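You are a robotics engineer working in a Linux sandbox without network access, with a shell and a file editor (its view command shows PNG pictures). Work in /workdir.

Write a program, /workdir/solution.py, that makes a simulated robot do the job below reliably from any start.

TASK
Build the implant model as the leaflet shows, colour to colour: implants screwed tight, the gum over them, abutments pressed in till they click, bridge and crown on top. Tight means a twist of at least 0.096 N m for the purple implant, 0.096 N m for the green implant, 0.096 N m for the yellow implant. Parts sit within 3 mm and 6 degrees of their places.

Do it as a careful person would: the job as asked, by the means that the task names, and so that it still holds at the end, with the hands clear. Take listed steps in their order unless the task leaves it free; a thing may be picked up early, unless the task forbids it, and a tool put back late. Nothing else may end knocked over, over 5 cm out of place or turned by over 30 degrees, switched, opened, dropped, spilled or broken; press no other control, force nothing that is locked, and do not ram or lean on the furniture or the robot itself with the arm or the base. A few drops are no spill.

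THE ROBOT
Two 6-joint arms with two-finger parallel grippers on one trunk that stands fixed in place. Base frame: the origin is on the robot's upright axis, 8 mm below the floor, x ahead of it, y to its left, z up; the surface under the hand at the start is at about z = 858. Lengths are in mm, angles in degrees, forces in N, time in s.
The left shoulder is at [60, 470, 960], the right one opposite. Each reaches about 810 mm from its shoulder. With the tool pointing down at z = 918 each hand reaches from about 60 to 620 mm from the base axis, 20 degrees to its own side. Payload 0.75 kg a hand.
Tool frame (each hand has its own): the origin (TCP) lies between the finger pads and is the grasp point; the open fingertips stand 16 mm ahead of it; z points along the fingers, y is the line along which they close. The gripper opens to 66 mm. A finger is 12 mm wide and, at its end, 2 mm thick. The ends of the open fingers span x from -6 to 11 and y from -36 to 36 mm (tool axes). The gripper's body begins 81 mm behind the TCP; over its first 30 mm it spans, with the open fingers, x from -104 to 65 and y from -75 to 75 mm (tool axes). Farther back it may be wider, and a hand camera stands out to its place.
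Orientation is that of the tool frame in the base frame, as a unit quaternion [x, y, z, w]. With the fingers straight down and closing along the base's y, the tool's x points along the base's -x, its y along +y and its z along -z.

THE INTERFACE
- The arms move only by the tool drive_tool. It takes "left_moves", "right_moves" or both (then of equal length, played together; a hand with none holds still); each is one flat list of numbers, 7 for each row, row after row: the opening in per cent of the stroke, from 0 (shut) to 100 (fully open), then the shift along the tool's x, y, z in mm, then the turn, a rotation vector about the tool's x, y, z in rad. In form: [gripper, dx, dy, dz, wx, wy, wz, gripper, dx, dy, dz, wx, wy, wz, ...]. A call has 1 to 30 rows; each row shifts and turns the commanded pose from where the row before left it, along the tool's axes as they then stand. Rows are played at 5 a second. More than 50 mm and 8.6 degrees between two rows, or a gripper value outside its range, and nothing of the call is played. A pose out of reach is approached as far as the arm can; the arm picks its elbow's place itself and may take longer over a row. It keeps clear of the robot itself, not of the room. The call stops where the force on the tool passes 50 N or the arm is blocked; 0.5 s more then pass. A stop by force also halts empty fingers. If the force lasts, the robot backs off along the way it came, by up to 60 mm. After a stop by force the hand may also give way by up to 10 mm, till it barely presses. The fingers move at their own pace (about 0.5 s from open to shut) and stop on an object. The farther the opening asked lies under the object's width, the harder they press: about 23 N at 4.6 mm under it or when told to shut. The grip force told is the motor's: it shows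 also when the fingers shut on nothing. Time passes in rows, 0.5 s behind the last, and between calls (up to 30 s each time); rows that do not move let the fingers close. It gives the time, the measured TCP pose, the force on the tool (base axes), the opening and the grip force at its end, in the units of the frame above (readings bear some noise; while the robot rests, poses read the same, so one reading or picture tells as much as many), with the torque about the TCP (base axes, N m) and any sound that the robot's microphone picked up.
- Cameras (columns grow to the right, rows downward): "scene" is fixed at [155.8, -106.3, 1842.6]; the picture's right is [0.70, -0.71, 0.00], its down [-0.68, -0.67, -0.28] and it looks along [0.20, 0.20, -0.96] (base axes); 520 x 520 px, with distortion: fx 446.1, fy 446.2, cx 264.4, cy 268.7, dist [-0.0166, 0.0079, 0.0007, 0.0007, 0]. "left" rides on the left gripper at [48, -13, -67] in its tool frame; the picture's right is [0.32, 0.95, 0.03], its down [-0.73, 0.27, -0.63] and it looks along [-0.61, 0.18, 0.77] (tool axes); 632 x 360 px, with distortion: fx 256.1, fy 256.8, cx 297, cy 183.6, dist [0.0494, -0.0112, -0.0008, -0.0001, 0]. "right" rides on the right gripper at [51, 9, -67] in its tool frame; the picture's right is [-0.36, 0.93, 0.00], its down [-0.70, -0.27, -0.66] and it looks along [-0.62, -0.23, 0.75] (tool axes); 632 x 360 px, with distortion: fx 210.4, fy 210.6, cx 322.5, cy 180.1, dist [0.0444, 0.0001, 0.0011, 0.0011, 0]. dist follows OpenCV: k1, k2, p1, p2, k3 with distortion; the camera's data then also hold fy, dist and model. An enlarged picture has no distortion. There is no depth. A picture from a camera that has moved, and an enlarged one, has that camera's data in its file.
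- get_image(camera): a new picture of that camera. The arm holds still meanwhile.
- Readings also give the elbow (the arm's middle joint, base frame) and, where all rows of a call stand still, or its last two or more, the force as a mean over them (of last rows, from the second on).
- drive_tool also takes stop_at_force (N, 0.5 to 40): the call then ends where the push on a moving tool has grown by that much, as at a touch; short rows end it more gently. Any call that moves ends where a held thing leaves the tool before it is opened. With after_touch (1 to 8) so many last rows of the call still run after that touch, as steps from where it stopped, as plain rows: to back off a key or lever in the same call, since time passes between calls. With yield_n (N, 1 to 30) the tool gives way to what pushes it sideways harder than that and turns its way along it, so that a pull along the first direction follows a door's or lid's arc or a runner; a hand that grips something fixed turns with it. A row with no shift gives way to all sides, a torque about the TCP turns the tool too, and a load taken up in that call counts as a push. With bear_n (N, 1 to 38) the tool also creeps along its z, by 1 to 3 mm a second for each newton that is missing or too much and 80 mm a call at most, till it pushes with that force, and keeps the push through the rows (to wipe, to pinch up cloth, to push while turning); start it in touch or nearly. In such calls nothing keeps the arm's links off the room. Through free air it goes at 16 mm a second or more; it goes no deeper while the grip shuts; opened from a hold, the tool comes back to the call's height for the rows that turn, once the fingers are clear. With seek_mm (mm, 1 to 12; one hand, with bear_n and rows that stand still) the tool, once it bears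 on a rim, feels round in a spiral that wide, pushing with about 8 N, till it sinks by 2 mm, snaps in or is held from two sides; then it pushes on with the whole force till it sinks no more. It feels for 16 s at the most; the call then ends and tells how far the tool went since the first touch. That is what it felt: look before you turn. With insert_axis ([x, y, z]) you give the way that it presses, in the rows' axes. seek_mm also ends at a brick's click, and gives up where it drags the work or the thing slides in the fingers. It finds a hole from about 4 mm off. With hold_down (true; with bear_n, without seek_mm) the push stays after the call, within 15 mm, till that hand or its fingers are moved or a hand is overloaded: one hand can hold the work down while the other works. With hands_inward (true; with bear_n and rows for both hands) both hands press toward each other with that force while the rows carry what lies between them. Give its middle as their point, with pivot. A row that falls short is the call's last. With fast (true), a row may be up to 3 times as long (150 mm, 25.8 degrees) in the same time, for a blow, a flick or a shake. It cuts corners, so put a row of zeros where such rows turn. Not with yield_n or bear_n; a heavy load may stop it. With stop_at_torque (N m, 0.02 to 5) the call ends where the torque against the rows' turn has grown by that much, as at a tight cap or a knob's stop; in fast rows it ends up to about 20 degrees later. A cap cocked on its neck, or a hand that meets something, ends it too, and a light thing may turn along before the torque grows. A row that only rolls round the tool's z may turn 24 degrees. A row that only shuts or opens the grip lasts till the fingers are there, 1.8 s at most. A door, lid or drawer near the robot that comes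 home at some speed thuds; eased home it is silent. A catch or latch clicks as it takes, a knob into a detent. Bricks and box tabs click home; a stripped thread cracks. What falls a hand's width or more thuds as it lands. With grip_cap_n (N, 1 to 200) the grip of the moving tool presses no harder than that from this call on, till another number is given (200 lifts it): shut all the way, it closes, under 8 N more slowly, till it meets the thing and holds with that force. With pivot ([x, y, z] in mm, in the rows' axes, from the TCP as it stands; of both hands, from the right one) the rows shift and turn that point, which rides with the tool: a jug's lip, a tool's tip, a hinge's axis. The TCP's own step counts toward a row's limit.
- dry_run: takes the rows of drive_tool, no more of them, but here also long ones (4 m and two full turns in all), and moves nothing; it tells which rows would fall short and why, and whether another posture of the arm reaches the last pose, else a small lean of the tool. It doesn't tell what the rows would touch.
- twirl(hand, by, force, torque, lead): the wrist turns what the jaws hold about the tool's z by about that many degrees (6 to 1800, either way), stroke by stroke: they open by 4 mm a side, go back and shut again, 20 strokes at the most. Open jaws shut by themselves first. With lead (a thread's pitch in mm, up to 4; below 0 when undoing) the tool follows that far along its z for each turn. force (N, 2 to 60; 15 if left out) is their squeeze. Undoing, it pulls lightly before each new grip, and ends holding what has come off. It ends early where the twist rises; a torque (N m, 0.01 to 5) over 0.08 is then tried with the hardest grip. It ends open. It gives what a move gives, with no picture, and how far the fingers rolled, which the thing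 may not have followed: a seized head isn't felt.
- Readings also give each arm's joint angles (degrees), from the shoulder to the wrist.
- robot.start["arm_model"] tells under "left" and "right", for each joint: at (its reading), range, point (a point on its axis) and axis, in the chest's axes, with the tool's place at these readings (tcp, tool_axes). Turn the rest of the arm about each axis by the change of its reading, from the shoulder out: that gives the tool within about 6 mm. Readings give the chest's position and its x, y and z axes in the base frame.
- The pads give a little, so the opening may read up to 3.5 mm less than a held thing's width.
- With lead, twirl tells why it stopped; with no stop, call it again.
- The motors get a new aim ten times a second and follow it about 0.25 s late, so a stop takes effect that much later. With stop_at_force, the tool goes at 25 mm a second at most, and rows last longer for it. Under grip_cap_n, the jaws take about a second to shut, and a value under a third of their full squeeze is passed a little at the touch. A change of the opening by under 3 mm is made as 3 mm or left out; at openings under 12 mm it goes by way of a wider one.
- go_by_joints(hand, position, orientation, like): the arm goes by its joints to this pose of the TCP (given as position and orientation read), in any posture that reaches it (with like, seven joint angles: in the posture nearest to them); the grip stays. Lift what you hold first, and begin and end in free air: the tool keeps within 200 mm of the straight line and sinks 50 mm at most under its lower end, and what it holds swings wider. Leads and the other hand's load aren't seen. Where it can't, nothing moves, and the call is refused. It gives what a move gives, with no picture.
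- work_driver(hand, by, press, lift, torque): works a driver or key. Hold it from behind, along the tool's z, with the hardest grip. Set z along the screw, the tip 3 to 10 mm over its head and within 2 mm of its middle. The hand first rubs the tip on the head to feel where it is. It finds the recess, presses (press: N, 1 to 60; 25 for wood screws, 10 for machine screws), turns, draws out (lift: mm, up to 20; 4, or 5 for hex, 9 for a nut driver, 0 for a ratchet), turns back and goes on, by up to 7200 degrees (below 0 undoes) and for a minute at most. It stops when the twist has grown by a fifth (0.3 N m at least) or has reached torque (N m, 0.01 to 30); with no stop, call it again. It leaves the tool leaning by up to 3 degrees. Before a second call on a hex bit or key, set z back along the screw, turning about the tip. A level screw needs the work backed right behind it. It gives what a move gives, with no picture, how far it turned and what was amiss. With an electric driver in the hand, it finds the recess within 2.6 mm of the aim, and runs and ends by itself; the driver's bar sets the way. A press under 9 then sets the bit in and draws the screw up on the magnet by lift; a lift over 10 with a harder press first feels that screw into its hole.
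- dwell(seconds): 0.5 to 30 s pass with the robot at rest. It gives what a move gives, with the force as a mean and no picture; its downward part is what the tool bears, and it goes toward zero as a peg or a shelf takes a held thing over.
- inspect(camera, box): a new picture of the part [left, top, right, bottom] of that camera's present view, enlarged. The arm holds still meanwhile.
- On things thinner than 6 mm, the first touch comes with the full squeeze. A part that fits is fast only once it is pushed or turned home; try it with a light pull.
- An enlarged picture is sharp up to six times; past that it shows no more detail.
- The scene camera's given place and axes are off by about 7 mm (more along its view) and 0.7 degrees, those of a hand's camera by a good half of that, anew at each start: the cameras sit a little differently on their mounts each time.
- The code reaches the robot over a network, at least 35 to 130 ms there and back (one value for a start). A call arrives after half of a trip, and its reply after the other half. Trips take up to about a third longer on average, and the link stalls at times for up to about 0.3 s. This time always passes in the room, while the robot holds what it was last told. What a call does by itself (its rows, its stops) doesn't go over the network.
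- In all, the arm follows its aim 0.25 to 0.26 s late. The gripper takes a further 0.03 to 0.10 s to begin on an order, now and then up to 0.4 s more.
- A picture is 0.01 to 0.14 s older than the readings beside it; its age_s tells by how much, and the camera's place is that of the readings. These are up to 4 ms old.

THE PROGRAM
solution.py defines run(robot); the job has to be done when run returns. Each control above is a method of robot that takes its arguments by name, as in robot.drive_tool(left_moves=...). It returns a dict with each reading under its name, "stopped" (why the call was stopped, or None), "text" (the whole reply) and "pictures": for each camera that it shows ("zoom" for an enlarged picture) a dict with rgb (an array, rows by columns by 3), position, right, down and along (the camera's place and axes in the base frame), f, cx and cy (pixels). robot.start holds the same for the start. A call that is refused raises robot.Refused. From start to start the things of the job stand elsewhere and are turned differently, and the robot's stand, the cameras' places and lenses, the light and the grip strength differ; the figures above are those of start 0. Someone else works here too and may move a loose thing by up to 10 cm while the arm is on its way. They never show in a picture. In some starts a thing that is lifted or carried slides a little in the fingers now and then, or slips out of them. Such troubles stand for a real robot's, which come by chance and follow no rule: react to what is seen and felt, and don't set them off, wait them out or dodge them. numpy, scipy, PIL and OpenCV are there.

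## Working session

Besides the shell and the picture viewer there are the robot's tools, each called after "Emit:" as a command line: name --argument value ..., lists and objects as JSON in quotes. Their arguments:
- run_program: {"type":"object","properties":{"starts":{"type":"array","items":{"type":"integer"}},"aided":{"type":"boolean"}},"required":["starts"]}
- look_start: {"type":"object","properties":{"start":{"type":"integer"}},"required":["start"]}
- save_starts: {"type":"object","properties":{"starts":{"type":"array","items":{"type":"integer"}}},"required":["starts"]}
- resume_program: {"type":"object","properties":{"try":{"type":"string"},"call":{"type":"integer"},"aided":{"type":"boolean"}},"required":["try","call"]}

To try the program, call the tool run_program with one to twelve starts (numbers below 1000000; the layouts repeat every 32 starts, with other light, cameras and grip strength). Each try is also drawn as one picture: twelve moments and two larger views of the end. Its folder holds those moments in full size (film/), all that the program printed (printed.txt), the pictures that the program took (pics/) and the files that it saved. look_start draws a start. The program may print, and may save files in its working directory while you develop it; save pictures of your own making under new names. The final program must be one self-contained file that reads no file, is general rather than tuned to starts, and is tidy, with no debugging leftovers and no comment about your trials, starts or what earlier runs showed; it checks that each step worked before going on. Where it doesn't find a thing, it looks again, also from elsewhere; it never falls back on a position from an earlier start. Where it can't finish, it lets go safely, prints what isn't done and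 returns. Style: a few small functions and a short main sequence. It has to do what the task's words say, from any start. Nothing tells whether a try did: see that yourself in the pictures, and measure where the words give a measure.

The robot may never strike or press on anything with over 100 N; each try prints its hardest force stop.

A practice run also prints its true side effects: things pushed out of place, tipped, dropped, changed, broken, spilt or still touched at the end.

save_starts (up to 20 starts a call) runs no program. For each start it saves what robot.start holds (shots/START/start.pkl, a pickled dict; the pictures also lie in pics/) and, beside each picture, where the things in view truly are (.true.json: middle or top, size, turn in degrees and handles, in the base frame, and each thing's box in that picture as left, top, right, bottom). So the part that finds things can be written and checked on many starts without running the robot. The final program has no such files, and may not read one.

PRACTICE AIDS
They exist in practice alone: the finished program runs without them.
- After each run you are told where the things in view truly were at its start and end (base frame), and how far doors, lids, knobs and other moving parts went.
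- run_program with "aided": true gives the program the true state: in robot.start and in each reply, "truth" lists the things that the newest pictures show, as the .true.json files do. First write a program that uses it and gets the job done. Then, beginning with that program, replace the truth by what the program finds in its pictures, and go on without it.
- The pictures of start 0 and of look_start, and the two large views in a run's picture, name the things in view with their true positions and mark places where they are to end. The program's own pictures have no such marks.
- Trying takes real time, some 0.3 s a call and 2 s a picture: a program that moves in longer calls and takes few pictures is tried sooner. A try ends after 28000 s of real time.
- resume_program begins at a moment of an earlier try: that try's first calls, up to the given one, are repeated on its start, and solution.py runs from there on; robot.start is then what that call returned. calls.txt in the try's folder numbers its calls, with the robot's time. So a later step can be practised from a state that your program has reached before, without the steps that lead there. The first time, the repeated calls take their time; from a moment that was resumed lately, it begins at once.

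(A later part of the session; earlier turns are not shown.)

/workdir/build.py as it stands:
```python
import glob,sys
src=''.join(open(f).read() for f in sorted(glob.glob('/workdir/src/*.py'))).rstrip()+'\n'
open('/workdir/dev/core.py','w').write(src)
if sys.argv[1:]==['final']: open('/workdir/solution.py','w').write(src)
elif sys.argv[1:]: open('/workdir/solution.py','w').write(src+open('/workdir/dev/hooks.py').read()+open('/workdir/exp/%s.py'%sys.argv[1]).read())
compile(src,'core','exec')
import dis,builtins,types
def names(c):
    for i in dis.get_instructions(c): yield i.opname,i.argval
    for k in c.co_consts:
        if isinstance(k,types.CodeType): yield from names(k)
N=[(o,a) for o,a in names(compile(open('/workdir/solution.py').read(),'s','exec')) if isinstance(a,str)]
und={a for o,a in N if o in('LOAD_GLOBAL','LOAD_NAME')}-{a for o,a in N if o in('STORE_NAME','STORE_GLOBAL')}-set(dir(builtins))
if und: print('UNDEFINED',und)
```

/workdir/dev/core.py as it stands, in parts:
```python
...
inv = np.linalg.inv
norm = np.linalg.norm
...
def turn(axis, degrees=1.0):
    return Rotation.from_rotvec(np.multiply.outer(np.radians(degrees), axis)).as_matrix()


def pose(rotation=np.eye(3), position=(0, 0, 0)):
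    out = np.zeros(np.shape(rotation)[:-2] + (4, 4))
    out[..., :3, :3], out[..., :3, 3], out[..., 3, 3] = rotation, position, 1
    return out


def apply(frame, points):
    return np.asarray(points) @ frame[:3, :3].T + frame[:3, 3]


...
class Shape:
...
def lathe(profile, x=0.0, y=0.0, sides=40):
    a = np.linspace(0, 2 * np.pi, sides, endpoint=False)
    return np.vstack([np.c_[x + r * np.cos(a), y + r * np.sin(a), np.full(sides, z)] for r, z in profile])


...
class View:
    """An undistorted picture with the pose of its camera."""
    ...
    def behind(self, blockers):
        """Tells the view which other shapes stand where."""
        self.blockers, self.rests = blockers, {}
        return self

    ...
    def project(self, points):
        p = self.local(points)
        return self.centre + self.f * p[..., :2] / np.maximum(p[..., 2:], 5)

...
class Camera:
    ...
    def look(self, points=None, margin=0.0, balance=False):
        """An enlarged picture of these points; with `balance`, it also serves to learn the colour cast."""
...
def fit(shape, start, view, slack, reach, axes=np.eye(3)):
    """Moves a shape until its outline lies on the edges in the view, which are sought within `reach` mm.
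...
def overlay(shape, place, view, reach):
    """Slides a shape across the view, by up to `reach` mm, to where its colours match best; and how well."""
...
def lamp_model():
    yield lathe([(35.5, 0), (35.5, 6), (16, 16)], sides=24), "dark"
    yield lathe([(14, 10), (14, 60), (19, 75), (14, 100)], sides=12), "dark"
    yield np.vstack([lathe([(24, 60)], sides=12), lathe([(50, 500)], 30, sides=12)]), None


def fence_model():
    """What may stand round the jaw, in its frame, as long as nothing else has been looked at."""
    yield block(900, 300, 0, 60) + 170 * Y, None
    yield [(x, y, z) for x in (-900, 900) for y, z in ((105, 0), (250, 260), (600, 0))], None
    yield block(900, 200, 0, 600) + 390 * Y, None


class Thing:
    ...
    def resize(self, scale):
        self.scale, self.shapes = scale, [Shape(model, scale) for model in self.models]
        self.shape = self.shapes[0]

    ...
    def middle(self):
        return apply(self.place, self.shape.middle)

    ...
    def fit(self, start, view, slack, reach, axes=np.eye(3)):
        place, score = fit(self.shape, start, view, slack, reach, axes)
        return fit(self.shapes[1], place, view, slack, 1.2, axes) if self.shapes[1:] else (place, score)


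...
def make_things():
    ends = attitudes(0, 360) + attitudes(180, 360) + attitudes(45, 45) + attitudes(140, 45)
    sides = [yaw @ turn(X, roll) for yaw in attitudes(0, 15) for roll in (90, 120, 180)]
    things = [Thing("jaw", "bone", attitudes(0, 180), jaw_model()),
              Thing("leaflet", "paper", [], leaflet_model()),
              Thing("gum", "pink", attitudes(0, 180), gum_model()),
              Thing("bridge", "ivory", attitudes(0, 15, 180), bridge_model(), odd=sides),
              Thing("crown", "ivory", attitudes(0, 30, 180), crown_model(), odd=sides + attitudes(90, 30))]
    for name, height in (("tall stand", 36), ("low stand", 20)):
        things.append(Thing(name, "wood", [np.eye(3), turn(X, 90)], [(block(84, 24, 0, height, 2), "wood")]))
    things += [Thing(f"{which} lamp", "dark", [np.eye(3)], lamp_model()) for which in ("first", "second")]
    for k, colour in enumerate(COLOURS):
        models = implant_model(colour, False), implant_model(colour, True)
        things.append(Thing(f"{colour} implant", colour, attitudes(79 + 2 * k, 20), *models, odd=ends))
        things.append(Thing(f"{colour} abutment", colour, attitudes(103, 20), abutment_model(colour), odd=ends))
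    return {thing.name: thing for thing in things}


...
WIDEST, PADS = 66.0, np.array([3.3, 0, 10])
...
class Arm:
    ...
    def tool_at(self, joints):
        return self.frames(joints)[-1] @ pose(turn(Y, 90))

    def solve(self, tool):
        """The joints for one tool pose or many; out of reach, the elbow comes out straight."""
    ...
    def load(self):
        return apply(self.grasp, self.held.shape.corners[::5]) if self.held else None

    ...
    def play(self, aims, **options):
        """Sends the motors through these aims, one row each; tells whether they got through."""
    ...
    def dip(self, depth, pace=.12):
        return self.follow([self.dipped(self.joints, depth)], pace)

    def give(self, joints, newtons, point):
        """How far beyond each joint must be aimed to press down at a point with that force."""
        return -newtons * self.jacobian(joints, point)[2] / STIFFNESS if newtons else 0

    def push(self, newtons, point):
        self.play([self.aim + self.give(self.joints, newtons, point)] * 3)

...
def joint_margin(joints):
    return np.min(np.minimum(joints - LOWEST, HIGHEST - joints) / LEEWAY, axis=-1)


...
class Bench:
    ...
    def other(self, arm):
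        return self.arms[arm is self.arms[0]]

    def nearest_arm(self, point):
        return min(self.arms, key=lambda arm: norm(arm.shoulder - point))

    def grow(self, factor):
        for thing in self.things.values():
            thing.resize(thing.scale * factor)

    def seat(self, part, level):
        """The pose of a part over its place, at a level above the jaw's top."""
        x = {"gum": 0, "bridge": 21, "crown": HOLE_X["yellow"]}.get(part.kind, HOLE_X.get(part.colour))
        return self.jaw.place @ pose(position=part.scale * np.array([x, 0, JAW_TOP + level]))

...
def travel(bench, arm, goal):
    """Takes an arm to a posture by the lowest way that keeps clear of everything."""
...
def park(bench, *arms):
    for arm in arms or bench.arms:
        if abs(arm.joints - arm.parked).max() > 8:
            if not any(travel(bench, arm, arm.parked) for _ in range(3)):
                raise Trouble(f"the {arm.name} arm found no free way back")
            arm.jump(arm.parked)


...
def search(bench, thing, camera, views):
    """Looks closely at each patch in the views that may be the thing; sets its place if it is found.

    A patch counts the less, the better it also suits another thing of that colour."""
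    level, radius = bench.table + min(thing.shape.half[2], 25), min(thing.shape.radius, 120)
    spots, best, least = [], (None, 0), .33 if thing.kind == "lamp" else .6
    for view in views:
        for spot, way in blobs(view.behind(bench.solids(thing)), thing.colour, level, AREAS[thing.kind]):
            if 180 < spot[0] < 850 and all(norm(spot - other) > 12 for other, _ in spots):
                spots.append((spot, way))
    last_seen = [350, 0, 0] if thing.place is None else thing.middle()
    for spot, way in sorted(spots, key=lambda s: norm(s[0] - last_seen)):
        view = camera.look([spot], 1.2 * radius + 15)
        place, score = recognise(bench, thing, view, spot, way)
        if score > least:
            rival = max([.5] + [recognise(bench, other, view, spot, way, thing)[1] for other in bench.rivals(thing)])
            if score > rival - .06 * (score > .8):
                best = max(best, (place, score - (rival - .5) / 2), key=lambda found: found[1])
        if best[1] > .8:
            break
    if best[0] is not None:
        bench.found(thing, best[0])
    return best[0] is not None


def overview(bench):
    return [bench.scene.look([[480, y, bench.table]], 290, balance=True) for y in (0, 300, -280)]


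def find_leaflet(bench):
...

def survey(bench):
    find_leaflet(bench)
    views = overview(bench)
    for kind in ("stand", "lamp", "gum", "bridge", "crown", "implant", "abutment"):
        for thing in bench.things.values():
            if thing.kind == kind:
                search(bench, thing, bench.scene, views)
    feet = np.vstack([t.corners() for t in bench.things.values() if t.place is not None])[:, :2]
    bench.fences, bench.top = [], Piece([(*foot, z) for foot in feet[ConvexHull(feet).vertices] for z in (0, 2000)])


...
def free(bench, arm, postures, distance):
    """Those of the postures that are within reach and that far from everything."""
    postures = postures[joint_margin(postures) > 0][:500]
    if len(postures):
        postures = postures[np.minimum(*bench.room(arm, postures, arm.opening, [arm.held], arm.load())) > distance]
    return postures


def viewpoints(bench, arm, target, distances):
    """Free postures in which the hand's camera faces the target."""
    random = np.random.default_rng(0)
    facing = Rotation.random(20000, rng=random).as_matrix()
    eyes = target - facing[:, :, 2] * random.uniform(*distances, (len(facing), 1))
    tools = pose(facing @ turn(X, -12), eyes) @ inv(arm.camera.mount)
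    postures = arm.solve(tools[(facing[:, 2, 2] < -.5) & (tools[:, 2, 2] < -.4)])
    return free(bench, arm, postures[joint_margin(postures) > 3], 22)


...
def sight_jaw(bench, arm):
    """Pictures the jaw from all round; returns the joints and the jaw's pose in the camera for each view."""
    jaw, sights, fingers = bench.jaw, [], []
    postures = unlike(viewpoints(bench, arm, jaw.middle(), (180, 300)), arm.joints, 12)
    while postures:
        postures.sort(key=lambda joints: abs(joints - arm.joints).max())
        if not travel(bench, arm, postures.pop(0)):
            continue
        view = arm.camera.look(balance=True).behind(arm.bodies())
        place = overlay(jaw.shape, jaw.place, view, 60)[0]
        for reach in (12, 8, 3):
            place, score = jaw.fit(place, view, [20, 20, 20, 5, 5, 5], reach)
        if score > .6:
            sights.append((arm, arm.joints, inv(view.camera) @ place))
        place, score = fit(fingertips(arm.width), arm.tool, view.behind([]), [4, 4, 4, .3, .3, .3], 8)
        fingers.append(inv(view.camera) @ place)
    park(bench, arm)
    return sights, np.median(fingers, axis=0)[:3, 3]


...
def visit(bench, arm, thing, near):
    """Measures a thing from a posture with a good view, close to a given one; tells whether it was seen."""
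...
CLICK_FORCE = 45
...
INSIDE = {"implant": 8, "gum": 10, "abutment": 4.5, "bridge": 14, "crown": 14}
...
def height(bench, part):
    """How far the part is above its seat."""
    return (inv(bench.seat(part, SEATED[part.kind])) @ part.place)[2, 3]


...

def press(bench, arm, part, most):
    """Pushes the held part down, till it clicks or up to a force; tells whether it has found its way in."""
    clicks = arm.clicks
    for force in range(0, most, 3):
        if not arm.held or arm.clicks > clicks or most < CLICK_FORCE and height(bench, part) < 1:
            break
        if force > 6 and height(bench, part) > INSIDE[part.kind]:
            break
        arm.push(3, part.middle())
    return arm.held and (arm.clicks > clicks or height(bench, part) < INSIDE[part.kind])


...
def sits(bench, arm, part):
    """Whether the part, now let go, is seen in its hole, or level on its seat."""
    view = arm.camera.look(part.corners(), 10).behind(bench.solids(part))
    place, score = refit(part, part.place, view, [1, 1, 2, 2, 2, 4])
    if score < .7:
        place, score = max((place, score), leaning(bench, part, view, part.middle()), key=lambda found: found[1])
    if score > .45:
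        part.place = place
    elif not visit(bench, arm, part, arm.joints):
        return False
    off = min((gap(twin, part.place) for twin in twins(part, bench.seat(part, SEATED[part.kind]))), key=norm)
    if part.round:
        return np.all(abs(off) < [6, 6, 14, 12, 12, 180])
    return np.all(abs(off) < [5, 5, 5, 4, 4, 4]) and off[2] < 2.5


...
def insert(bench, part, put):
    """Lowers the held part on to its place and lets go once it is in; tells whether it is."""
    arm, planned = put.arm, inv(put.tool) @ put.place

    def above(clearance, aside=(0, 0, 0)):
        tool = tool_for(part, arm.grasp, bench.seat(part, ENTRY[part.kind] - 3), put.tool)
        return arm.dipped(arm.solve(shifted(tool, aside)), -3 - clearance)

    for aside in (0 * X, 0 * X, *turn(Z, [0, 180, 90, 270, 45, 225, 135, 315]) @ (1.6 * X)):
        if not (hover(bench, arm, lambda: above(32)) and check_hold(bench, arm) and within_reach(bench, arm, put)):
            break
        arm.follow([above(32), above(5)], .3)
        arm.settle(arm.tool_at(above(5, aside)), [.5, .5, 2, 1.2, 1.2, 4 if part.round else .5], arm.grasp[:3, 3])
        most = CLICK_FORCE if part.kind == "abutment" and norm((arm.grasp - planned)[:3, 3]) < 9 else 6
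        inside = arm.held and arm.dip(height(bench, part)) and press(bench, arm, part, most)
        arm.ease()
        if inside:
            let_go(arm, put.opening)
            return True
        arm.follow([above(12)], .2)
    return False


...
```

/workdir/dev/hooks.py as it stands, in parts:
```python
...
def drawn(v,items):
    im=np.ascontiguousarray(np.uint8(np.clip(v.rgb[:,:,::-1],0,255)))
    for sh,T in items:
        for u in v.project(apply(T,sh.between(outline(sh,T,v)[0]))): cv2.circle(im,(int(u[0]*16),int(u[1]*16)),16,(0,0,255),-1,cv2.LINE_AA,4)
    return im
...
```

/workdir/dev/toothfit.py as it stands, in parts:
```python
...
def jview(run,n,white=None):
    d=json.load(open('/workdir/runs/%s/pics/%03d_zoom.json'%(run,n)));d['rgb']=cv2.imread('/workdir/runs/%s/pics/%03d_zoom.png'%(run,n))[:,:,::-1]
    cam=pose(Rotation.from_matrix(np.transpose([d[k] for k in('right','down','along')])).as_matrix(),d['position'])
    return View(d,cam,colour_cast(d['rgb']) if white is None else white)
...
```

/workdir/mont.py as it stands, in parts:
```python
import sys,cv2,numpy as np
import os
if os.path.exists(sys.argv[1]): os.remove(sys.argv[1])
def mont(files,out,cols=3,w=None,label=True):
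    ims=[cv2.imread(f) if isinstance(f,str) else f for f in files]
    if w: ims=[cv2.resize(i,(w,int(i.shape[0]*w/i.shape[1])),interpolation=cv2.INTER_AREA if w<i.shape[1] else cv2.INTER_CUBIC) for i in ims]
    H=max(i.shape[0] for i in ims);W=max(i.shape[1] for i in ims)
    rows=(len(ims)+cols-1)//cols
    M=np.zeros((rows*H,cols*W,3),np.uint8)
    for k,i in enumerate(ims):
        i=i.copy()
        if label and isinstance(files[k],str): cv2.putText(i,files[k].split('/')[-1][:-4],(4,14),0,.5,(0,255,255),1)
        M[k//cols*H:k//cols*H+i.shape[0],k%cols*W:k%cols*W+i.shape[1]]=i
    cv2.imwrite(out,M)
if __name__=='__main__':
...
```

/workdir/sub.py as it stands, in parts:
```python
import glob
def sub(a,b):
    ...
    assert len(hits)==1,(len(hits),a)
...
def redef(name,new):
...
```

View /workdir/tmp/m.png

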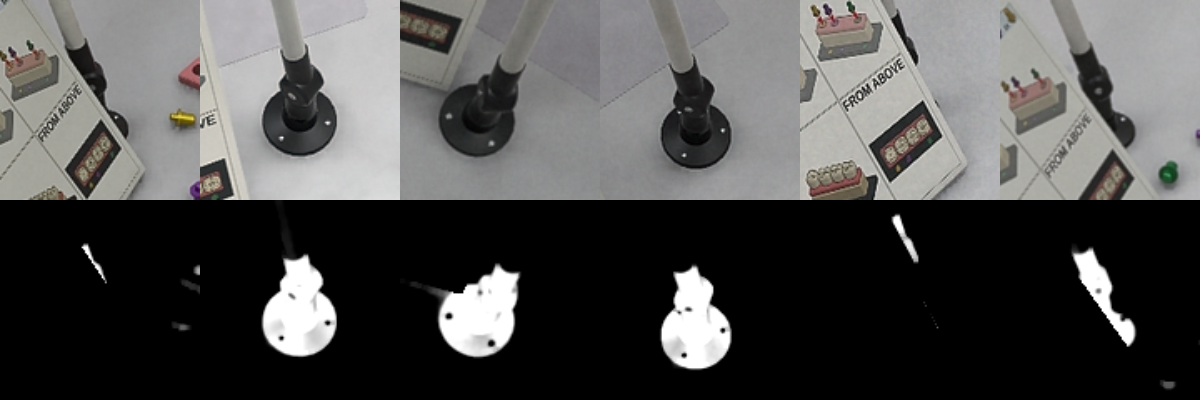

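View /workdir/runs/039_start80/film.png

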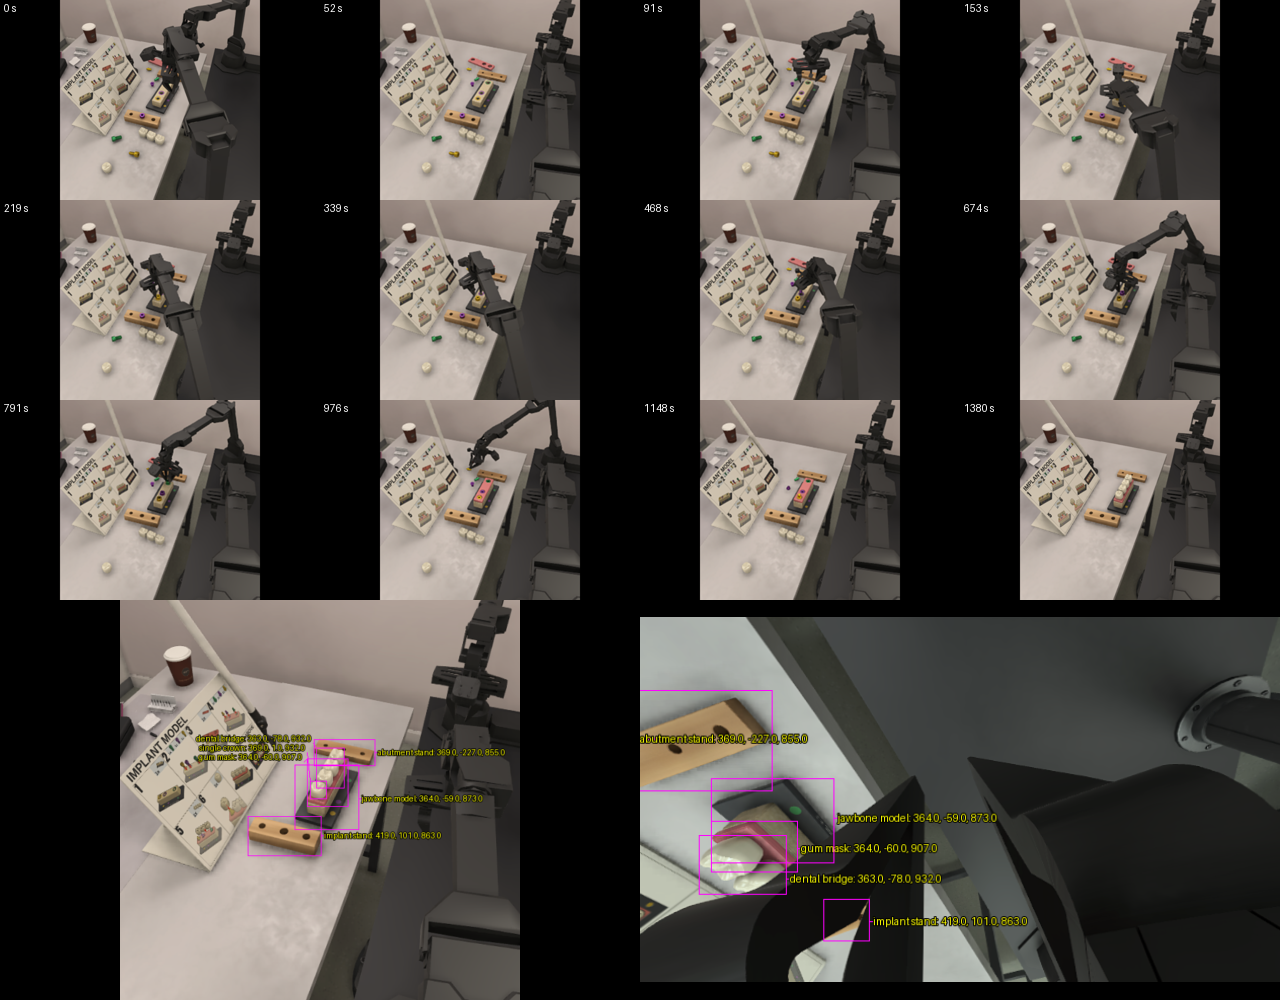

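```bash
cd /workdir && grep -n "snap" runs/039_start73/out.txt | tail -2; awk '($1>=763 && $1<=771)' runs/039_start73/moves.txt | cut -c1-140; cd dev; cat > lampfit.py <<'EOF'
from toothfit import *
def lampviews():
    out=[]
    for d in sorted(glob.glob('../runs/03[49]_*')):
        run=d.split('/')[-1];b=load(run,0);T=pickle.load(open(glob.glob(d+'/state_*')[0],'rb'))['T']
        if 'end lamp swivel' not in T or 'jawbone model' not in T: continue
        t=np.array(T['end lamp swivel']['centre'])
        for f in sorted(glob.glob(d+'/pics/[01]*_zoom.json'))[25:60]:
            j=json.load(open(f))
            if j['position'][2]<1300 or j['f']<1200: continue
            v=jview(run,int(f[-13:-10]),np.median(b.scene.whites,axis=0));v=View(dict(rgb=v.rgb,f=v.f,cx=v.centre[0],cy=v.centre[1]),b.scene.mount,1)
            if norm(v.project(t)-v.size/2)<70: out.append((run,b,v.behind([(x.shape,x.place) for x in(b.things['leaflet'],)]),t));break
    return out
EOF
python -u - <<'EOF'
from lampfit import *
L=lampviews();print(len(L))
def mk(p):
    return [(lathe([(p[0],0),(p[0],p[1])],sides=24),'dark'),(lathe([(p[2],4),(p[2],p[3])],sides=12),'dark'),(np.vstack([lathe([(p[4],p[3]-5)],sides=12),lathe([(p[4],p[5])],p[6],p[7],sides=12)]),'dark'),(np.vstack([lathe([(p[4],p[5]+1)],p[6],p[7],sides=12),lathe([(50,500)],50,25,sides=12)]),None)]
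def ev(m,show=False):
    sh=Shape(m,1);S=[];ims=[]
    for run,b,v,t in L:
        pl=pose(position=[*t[:2],b.table]);pl=overlay(sh,pl,v,30)[0]
        for r in (10,3): pl,s=fit(sh,pl,v,[15,15,4,1,1,10],r)
        S.append(s);u=v.project(pl[:3,3]+50*Z).astype(int)
        if show: ims.append(cv2.resize(drawn(v,[(sh,pl)])[max(u[1]-130,0):u[1]+130,max(u[0]-130,0):u[0]+130],(210,210)))
    if show: cv2.imwrite('../tmp/m.png',np.vstack([np.hstack(ims[:6]),np.hstack(ims[6:12])]))
    return np.array(S)
np.set_printoptions(precision=2)
print(ev(list(lamp_model())));print(ev(mk([35,6,15,85,13,130,8,4]),True))
EOF
```

```text
120:   <710 drive_tool>  heard: snap
140:   <768 drive_tool>  heard: snap
763 nudge settle l [421.4, -112.1, 949.5] [  65.3   41.4   76.8 -111.3   27.3  121.4] 11.8 F [6.6, -13.8, -7.1] [-0.03, -0.1, 0.27]
764 nudge settle l [422.2, -111.0, 950.0] [  65.2   41.3   76.9 -111.2   27.4  121.4] 11.8 F [5.3, -11.4, -5.6] [-0.01, 0.07, -0.05]
765 nudge settle l [421.9, -112.3, 951.8] [  65.2   41.3   76.9 -112.7   27.4  122.9] 11.8 F [1.0, -5.5, -0.1] [0.0, 0.12, -0.08]
766 nudge settle l [422.5, -110.4, 949.3] [  65.2   41.3   76.9 -110.6   27.4  121.4] 11.8 F [1.0, 0.2, -1.2] [0.01, 0.0, -0.08]
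767 nudge settle l [422.0, -111.5, 950.4] [  65.2   41.3   77.  -112.1   27.4  122.2] 11.8 F [2.7, -9.0, -1.3] [-0.05, -0.15, 0.26]
768 follow dip l [423.0, -110.8, 938.6] [  65.1   42.3   76.8 -111.8   27.2  121.9] 11.8 F [-3.3, 7.7, 6.6] [-0.15, -0.22, 0.06]
769 push press l [423.1, -110.9, 938.5] [  65.2   42.4   76.6 -111.2   27.3  121.2] 11.8 F [-4.5, 12.1, 10.8] [-0.01, -0.01, -0.09]
770 push press l [423.4, -111.2, 938.4] [  65.1   42.5   76.7 -111.9   27.3  121.9] 11.8 F [-6.0, 8.9, 14.5] [-0.04, -0.27, 0.3]
771 push press l [423.5, -111.4, 938.4] [  65.    42.4   76.7 -112.    26.9  121.9] 11.8 F [-4.6, 5.6, 17.6] [-0.07, -0.28, 0.4]
22
[0.97 0.79 0.99 1.   1.   1.   1.   1.   1.   0.98 0.75 1.   1.   1.   0.76 1.   1.   0.93 0.88 0.99 1.   0.82]
[0.65 0.61 0.67 0.6  0.73 0.66 0.7  0.7  0.68 0.59 0.54 0.65 0.63 0.62 0.49 0.6  0.57 0.64 0.57 0.56 0.72 0.63]
```

View /workdir/tmp/m.png

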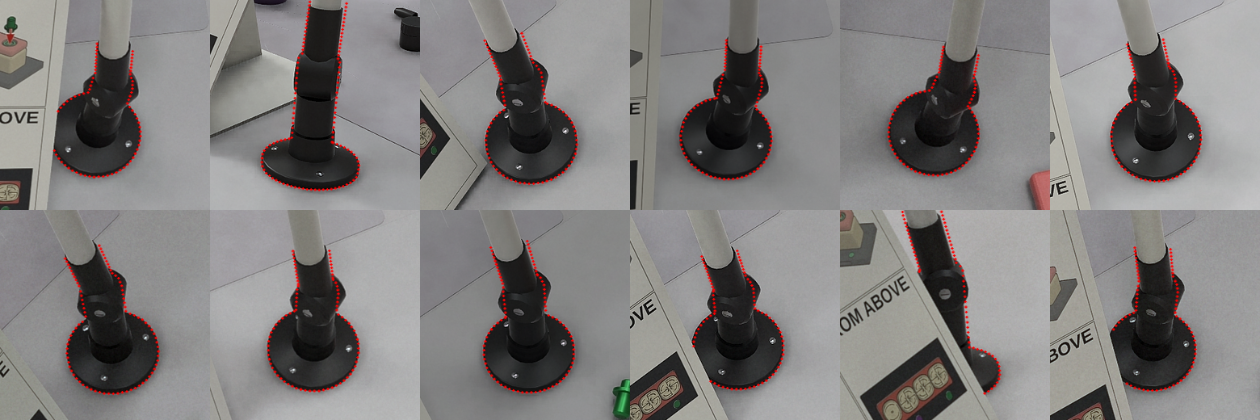

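```bash
cd /workdir && python - <<'EOF'
from sub import *
sub("            thing.resize(thing.scale * factor)","            thing.resize(1 if thing.kind == \"lamp\" else thing.scale * factor)")
sub('for which in ("first", "second")]','for which in ("left", "right")]')
sub('spots, best, least = [], (None, 0), .33 if thing.kind == "lamp" else .6','spots, best = [], (None, 0)')
sub("if score > least:","if score > .6:")
sub('''def survey(bench):
    find_leaflet(bench)
    views = overview(bench)
    for kind in ("stand", "lamp", "gum",''','''def find_lamps(bench):
    """A lamp may stand on either side of the leaflet, which may hide it from the scene camera."""
    for name, side in (("left lamp", -1), ("right lamp", 1)):
        spot = apply(bench.things["leaflet"].place, 280 * side * X)
        if not search(bench, bench.things[name], bench.scene, [bench.scene.look([spot], 200)]):
            peek(bench, bench.things[name], spot, (200, 450))
    park(bench)


def survey(bench):
    find_leaflet(bench)
    find_lamps(bench)
    views = overview(bench)
    for kind in ("stand", "gum",''')
redef('sweep','''def peek(bench, thing, spot, distances=(200, 300)):
    """Looks for a thing round a spot with the nearer hand's camera."""
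    arm = bench.nearest_arm(spot)
    park(bench, bench.other(arm))
    arm.opening = WIDEST
    posture = facing(bench, arm, spot, distances, -Z)
    return travel(bench, arm, posture) and search(bench, thing, arm.camera, [arm.camera.look()])


def sweep(bench, thing):
    """Looks for a thing with the hands' cameras, all over the table."""
    spots = [bench.jaw.place[:3, 3] + [x, y, 0] for x in (0, 140) for y in range(-375, 400, 150)]
    spots.sort(key=lambda spot: spot[1] if thing.place is None else norm(spot - thing.middle()))
    return any(peek(bench, thing, spot) for spot in spots)
''')
sub('''    facing = Rotation.random(20000, rng=random).as_matrix()
    eyes = target - facing[:, :, 2] * random.uniform(*distances, (len(facing), 1))
    tools = pose(facing @ turn(X, -12), eyes) @ inv(arm.camera.mount)
    postures = arm.solve(tools[(facing[:, 2, 2] < -.5) & (tools[:, 2, 2] < -.4)])
    return free(bench, arm, postures[joint_margin(postures) > 3], 22)
''','''    gazes = Rotation.random(20000, rng=random).as_matrix()
    eyes = target - gazes[:, :, 2] * random.uniform(*distances, (len(gazes), 1))
    tools = pose(gazes @ turn(X, -12), eyes) @ inv(arm.camera.mount)
    postures = arm.solve(tools[(gazes[:, 2, 2] < -.5) & (tools[:, 2, 2] < -.4)])
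    return free(bench, arm, postures[joint_margin(postures) > 3], 22)


def view_along(bench, arm, target, distances, way):
    """The viewpoint from which the camera looks most nearly that way."""
    return max(viewpoints(bench, arm, target, distances), default=arm.joints,
               key=lambda joints: (arm.tool_at(joints) @ arm.camera.mount)[:3, 2] @ way)
''')
sub("posture = facing(bench","posture = view_along(bench")
sub('''    if score > .45:
        part.place = place
    elif not visit(bench, arm, part, arm.joints):
        return False''','''    if score > (.45 if part.round else .75):
        part.place = place
    elif not visit(bench, arm, part, view_along(bench, arm, part.middle(), (150, 220), X - Z)):
        return False''')
redef('press','''def press(bench, arm, part, most):
    """Lowers and pushes the held part, till it clicks or up to a force; tells whether it has found its way in."""
    clicks = arm.clicks
    arm.dip(height(bench, part))
    for force in range(0, most, 3):
        if not arm.held or arm.clicks > clicks or most < CLICK_FORCE and height(bench, part) < 1:
            break
        if force > 6 and height(bench, part) > INSIDE[part.kind] or not arm.push(3, part.middle()):
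            break
    return arm.held and (arm.clicks > clicks or height(bench, part) < INSIDE[part.kind])
''')
sub("inside = arm.held and arm.dip(height(bench, part)) and press(bench, arm, part, most)","inside = arm.held and press(bench, arm, part, most)")
sub("        self.play([self.aim + self.give(self.joints, newtons, point)] * 3)","        return self.play([self.aim + self.give(self.joints, newtons, point)] * 3)")
EOF
python build.py all
cd dev; python -u - <<'EOF'
from toothfit import *
import collections
S=collections.defaultdict(list)
for f in glob.glob('../runs/03[49]_*/fits/*.pkl'):
    if 'bridge' in f or 'crown' in f:
        d=pickle.load(open(f,'rb'))
        if d['who']=='sits': S[d['name']].append(round(float(d['result'][1]),2))
for k in S: print(k,sorted(S[k]))
for run in ('039_start80','039_start84','034_start40'):
    b=load(run,0)
    for a in b.arms:
        q=view_along(b,a,b.seat(b.things['bridge'],33)[:3,3],(150,220),X-Z);print(a.name,q,(a.tool_at(q)@a.camera.mount)[:3,2]*10)
    b.fences = [(Shape(fence_model()), pose(turn(Z, -90), b.jaw.place[:3, 3]))]
    for side in(-1,1):
        spot=apply(b.things["leaflet"].place, 280 * side * X);a=b.nearest_arm(spot);q=view_along(b,a,spot,(200,450),-Z);c=a.tool_at(q)@a.camera.mount;print('  lamp',spot,q,c[:3,3],c[:3,2]*10)
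EOF
cd ..; f=runs/039_start75/fits; python mont.py tmp/m.png 2 500 $f/0539_gum.jpg $(ls $f/059[1-4]_gum.jpg | tail -1)
```

```text
crown [0.9, 0.93, 0.94, 0.96, 0.97, 0.98, 0.99, 0.99, 0.99, 1.0, 1.0, 1.0, 1.0, 1.0, 1.0, 1.0, 1.0, 1.0, 1.0, 1.0, 1.0, 1.0, 1.0]
bridge [0.67, 0.7, 0.92, 0.93, 0.93, 0.93, 0.93, 0.94, 0.94, 0.95, 0.95, 0.95, 0.95, 0.95, 0.95, 0.95, 0.96, 0.96, 0.96, 0.96, 0.97, 0.97, 0.97, 0.97, 0.99]Traceback (most recent call last):
  File "<stdin>", line 10, in <module>
  File "/workdir/dev/off.py", line 11, in load
    return restore(Fake(),f)
  File "<string>", line 1852, in restore
KeyError: 'first lamp'
```

View /workdir/tmp/m.png

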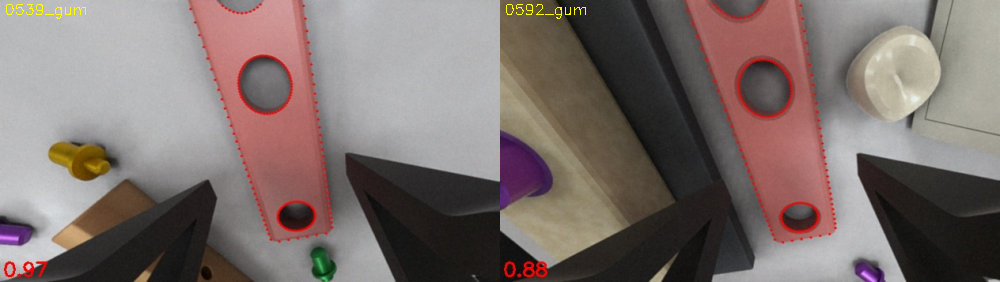

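```bash
cd /workdir && ls && wc -l src/*
```

```text
build.py
dev
exp
mont.py
o.sh
pics
runs
s.sh
shots
solution.py
src
start0
sub.py
tmp
tools_montage.py
   70 src/10_geometry.py
   76 src/20_shapes.py
  258 src/30_vision.py
  134 src/40_things.py
  244 src/50_arm.py
  365 src/60_bench.py
  215 src/70_plan.py
  166 src/80_handle.py
  252 src/90_task.py
 1780 total
```

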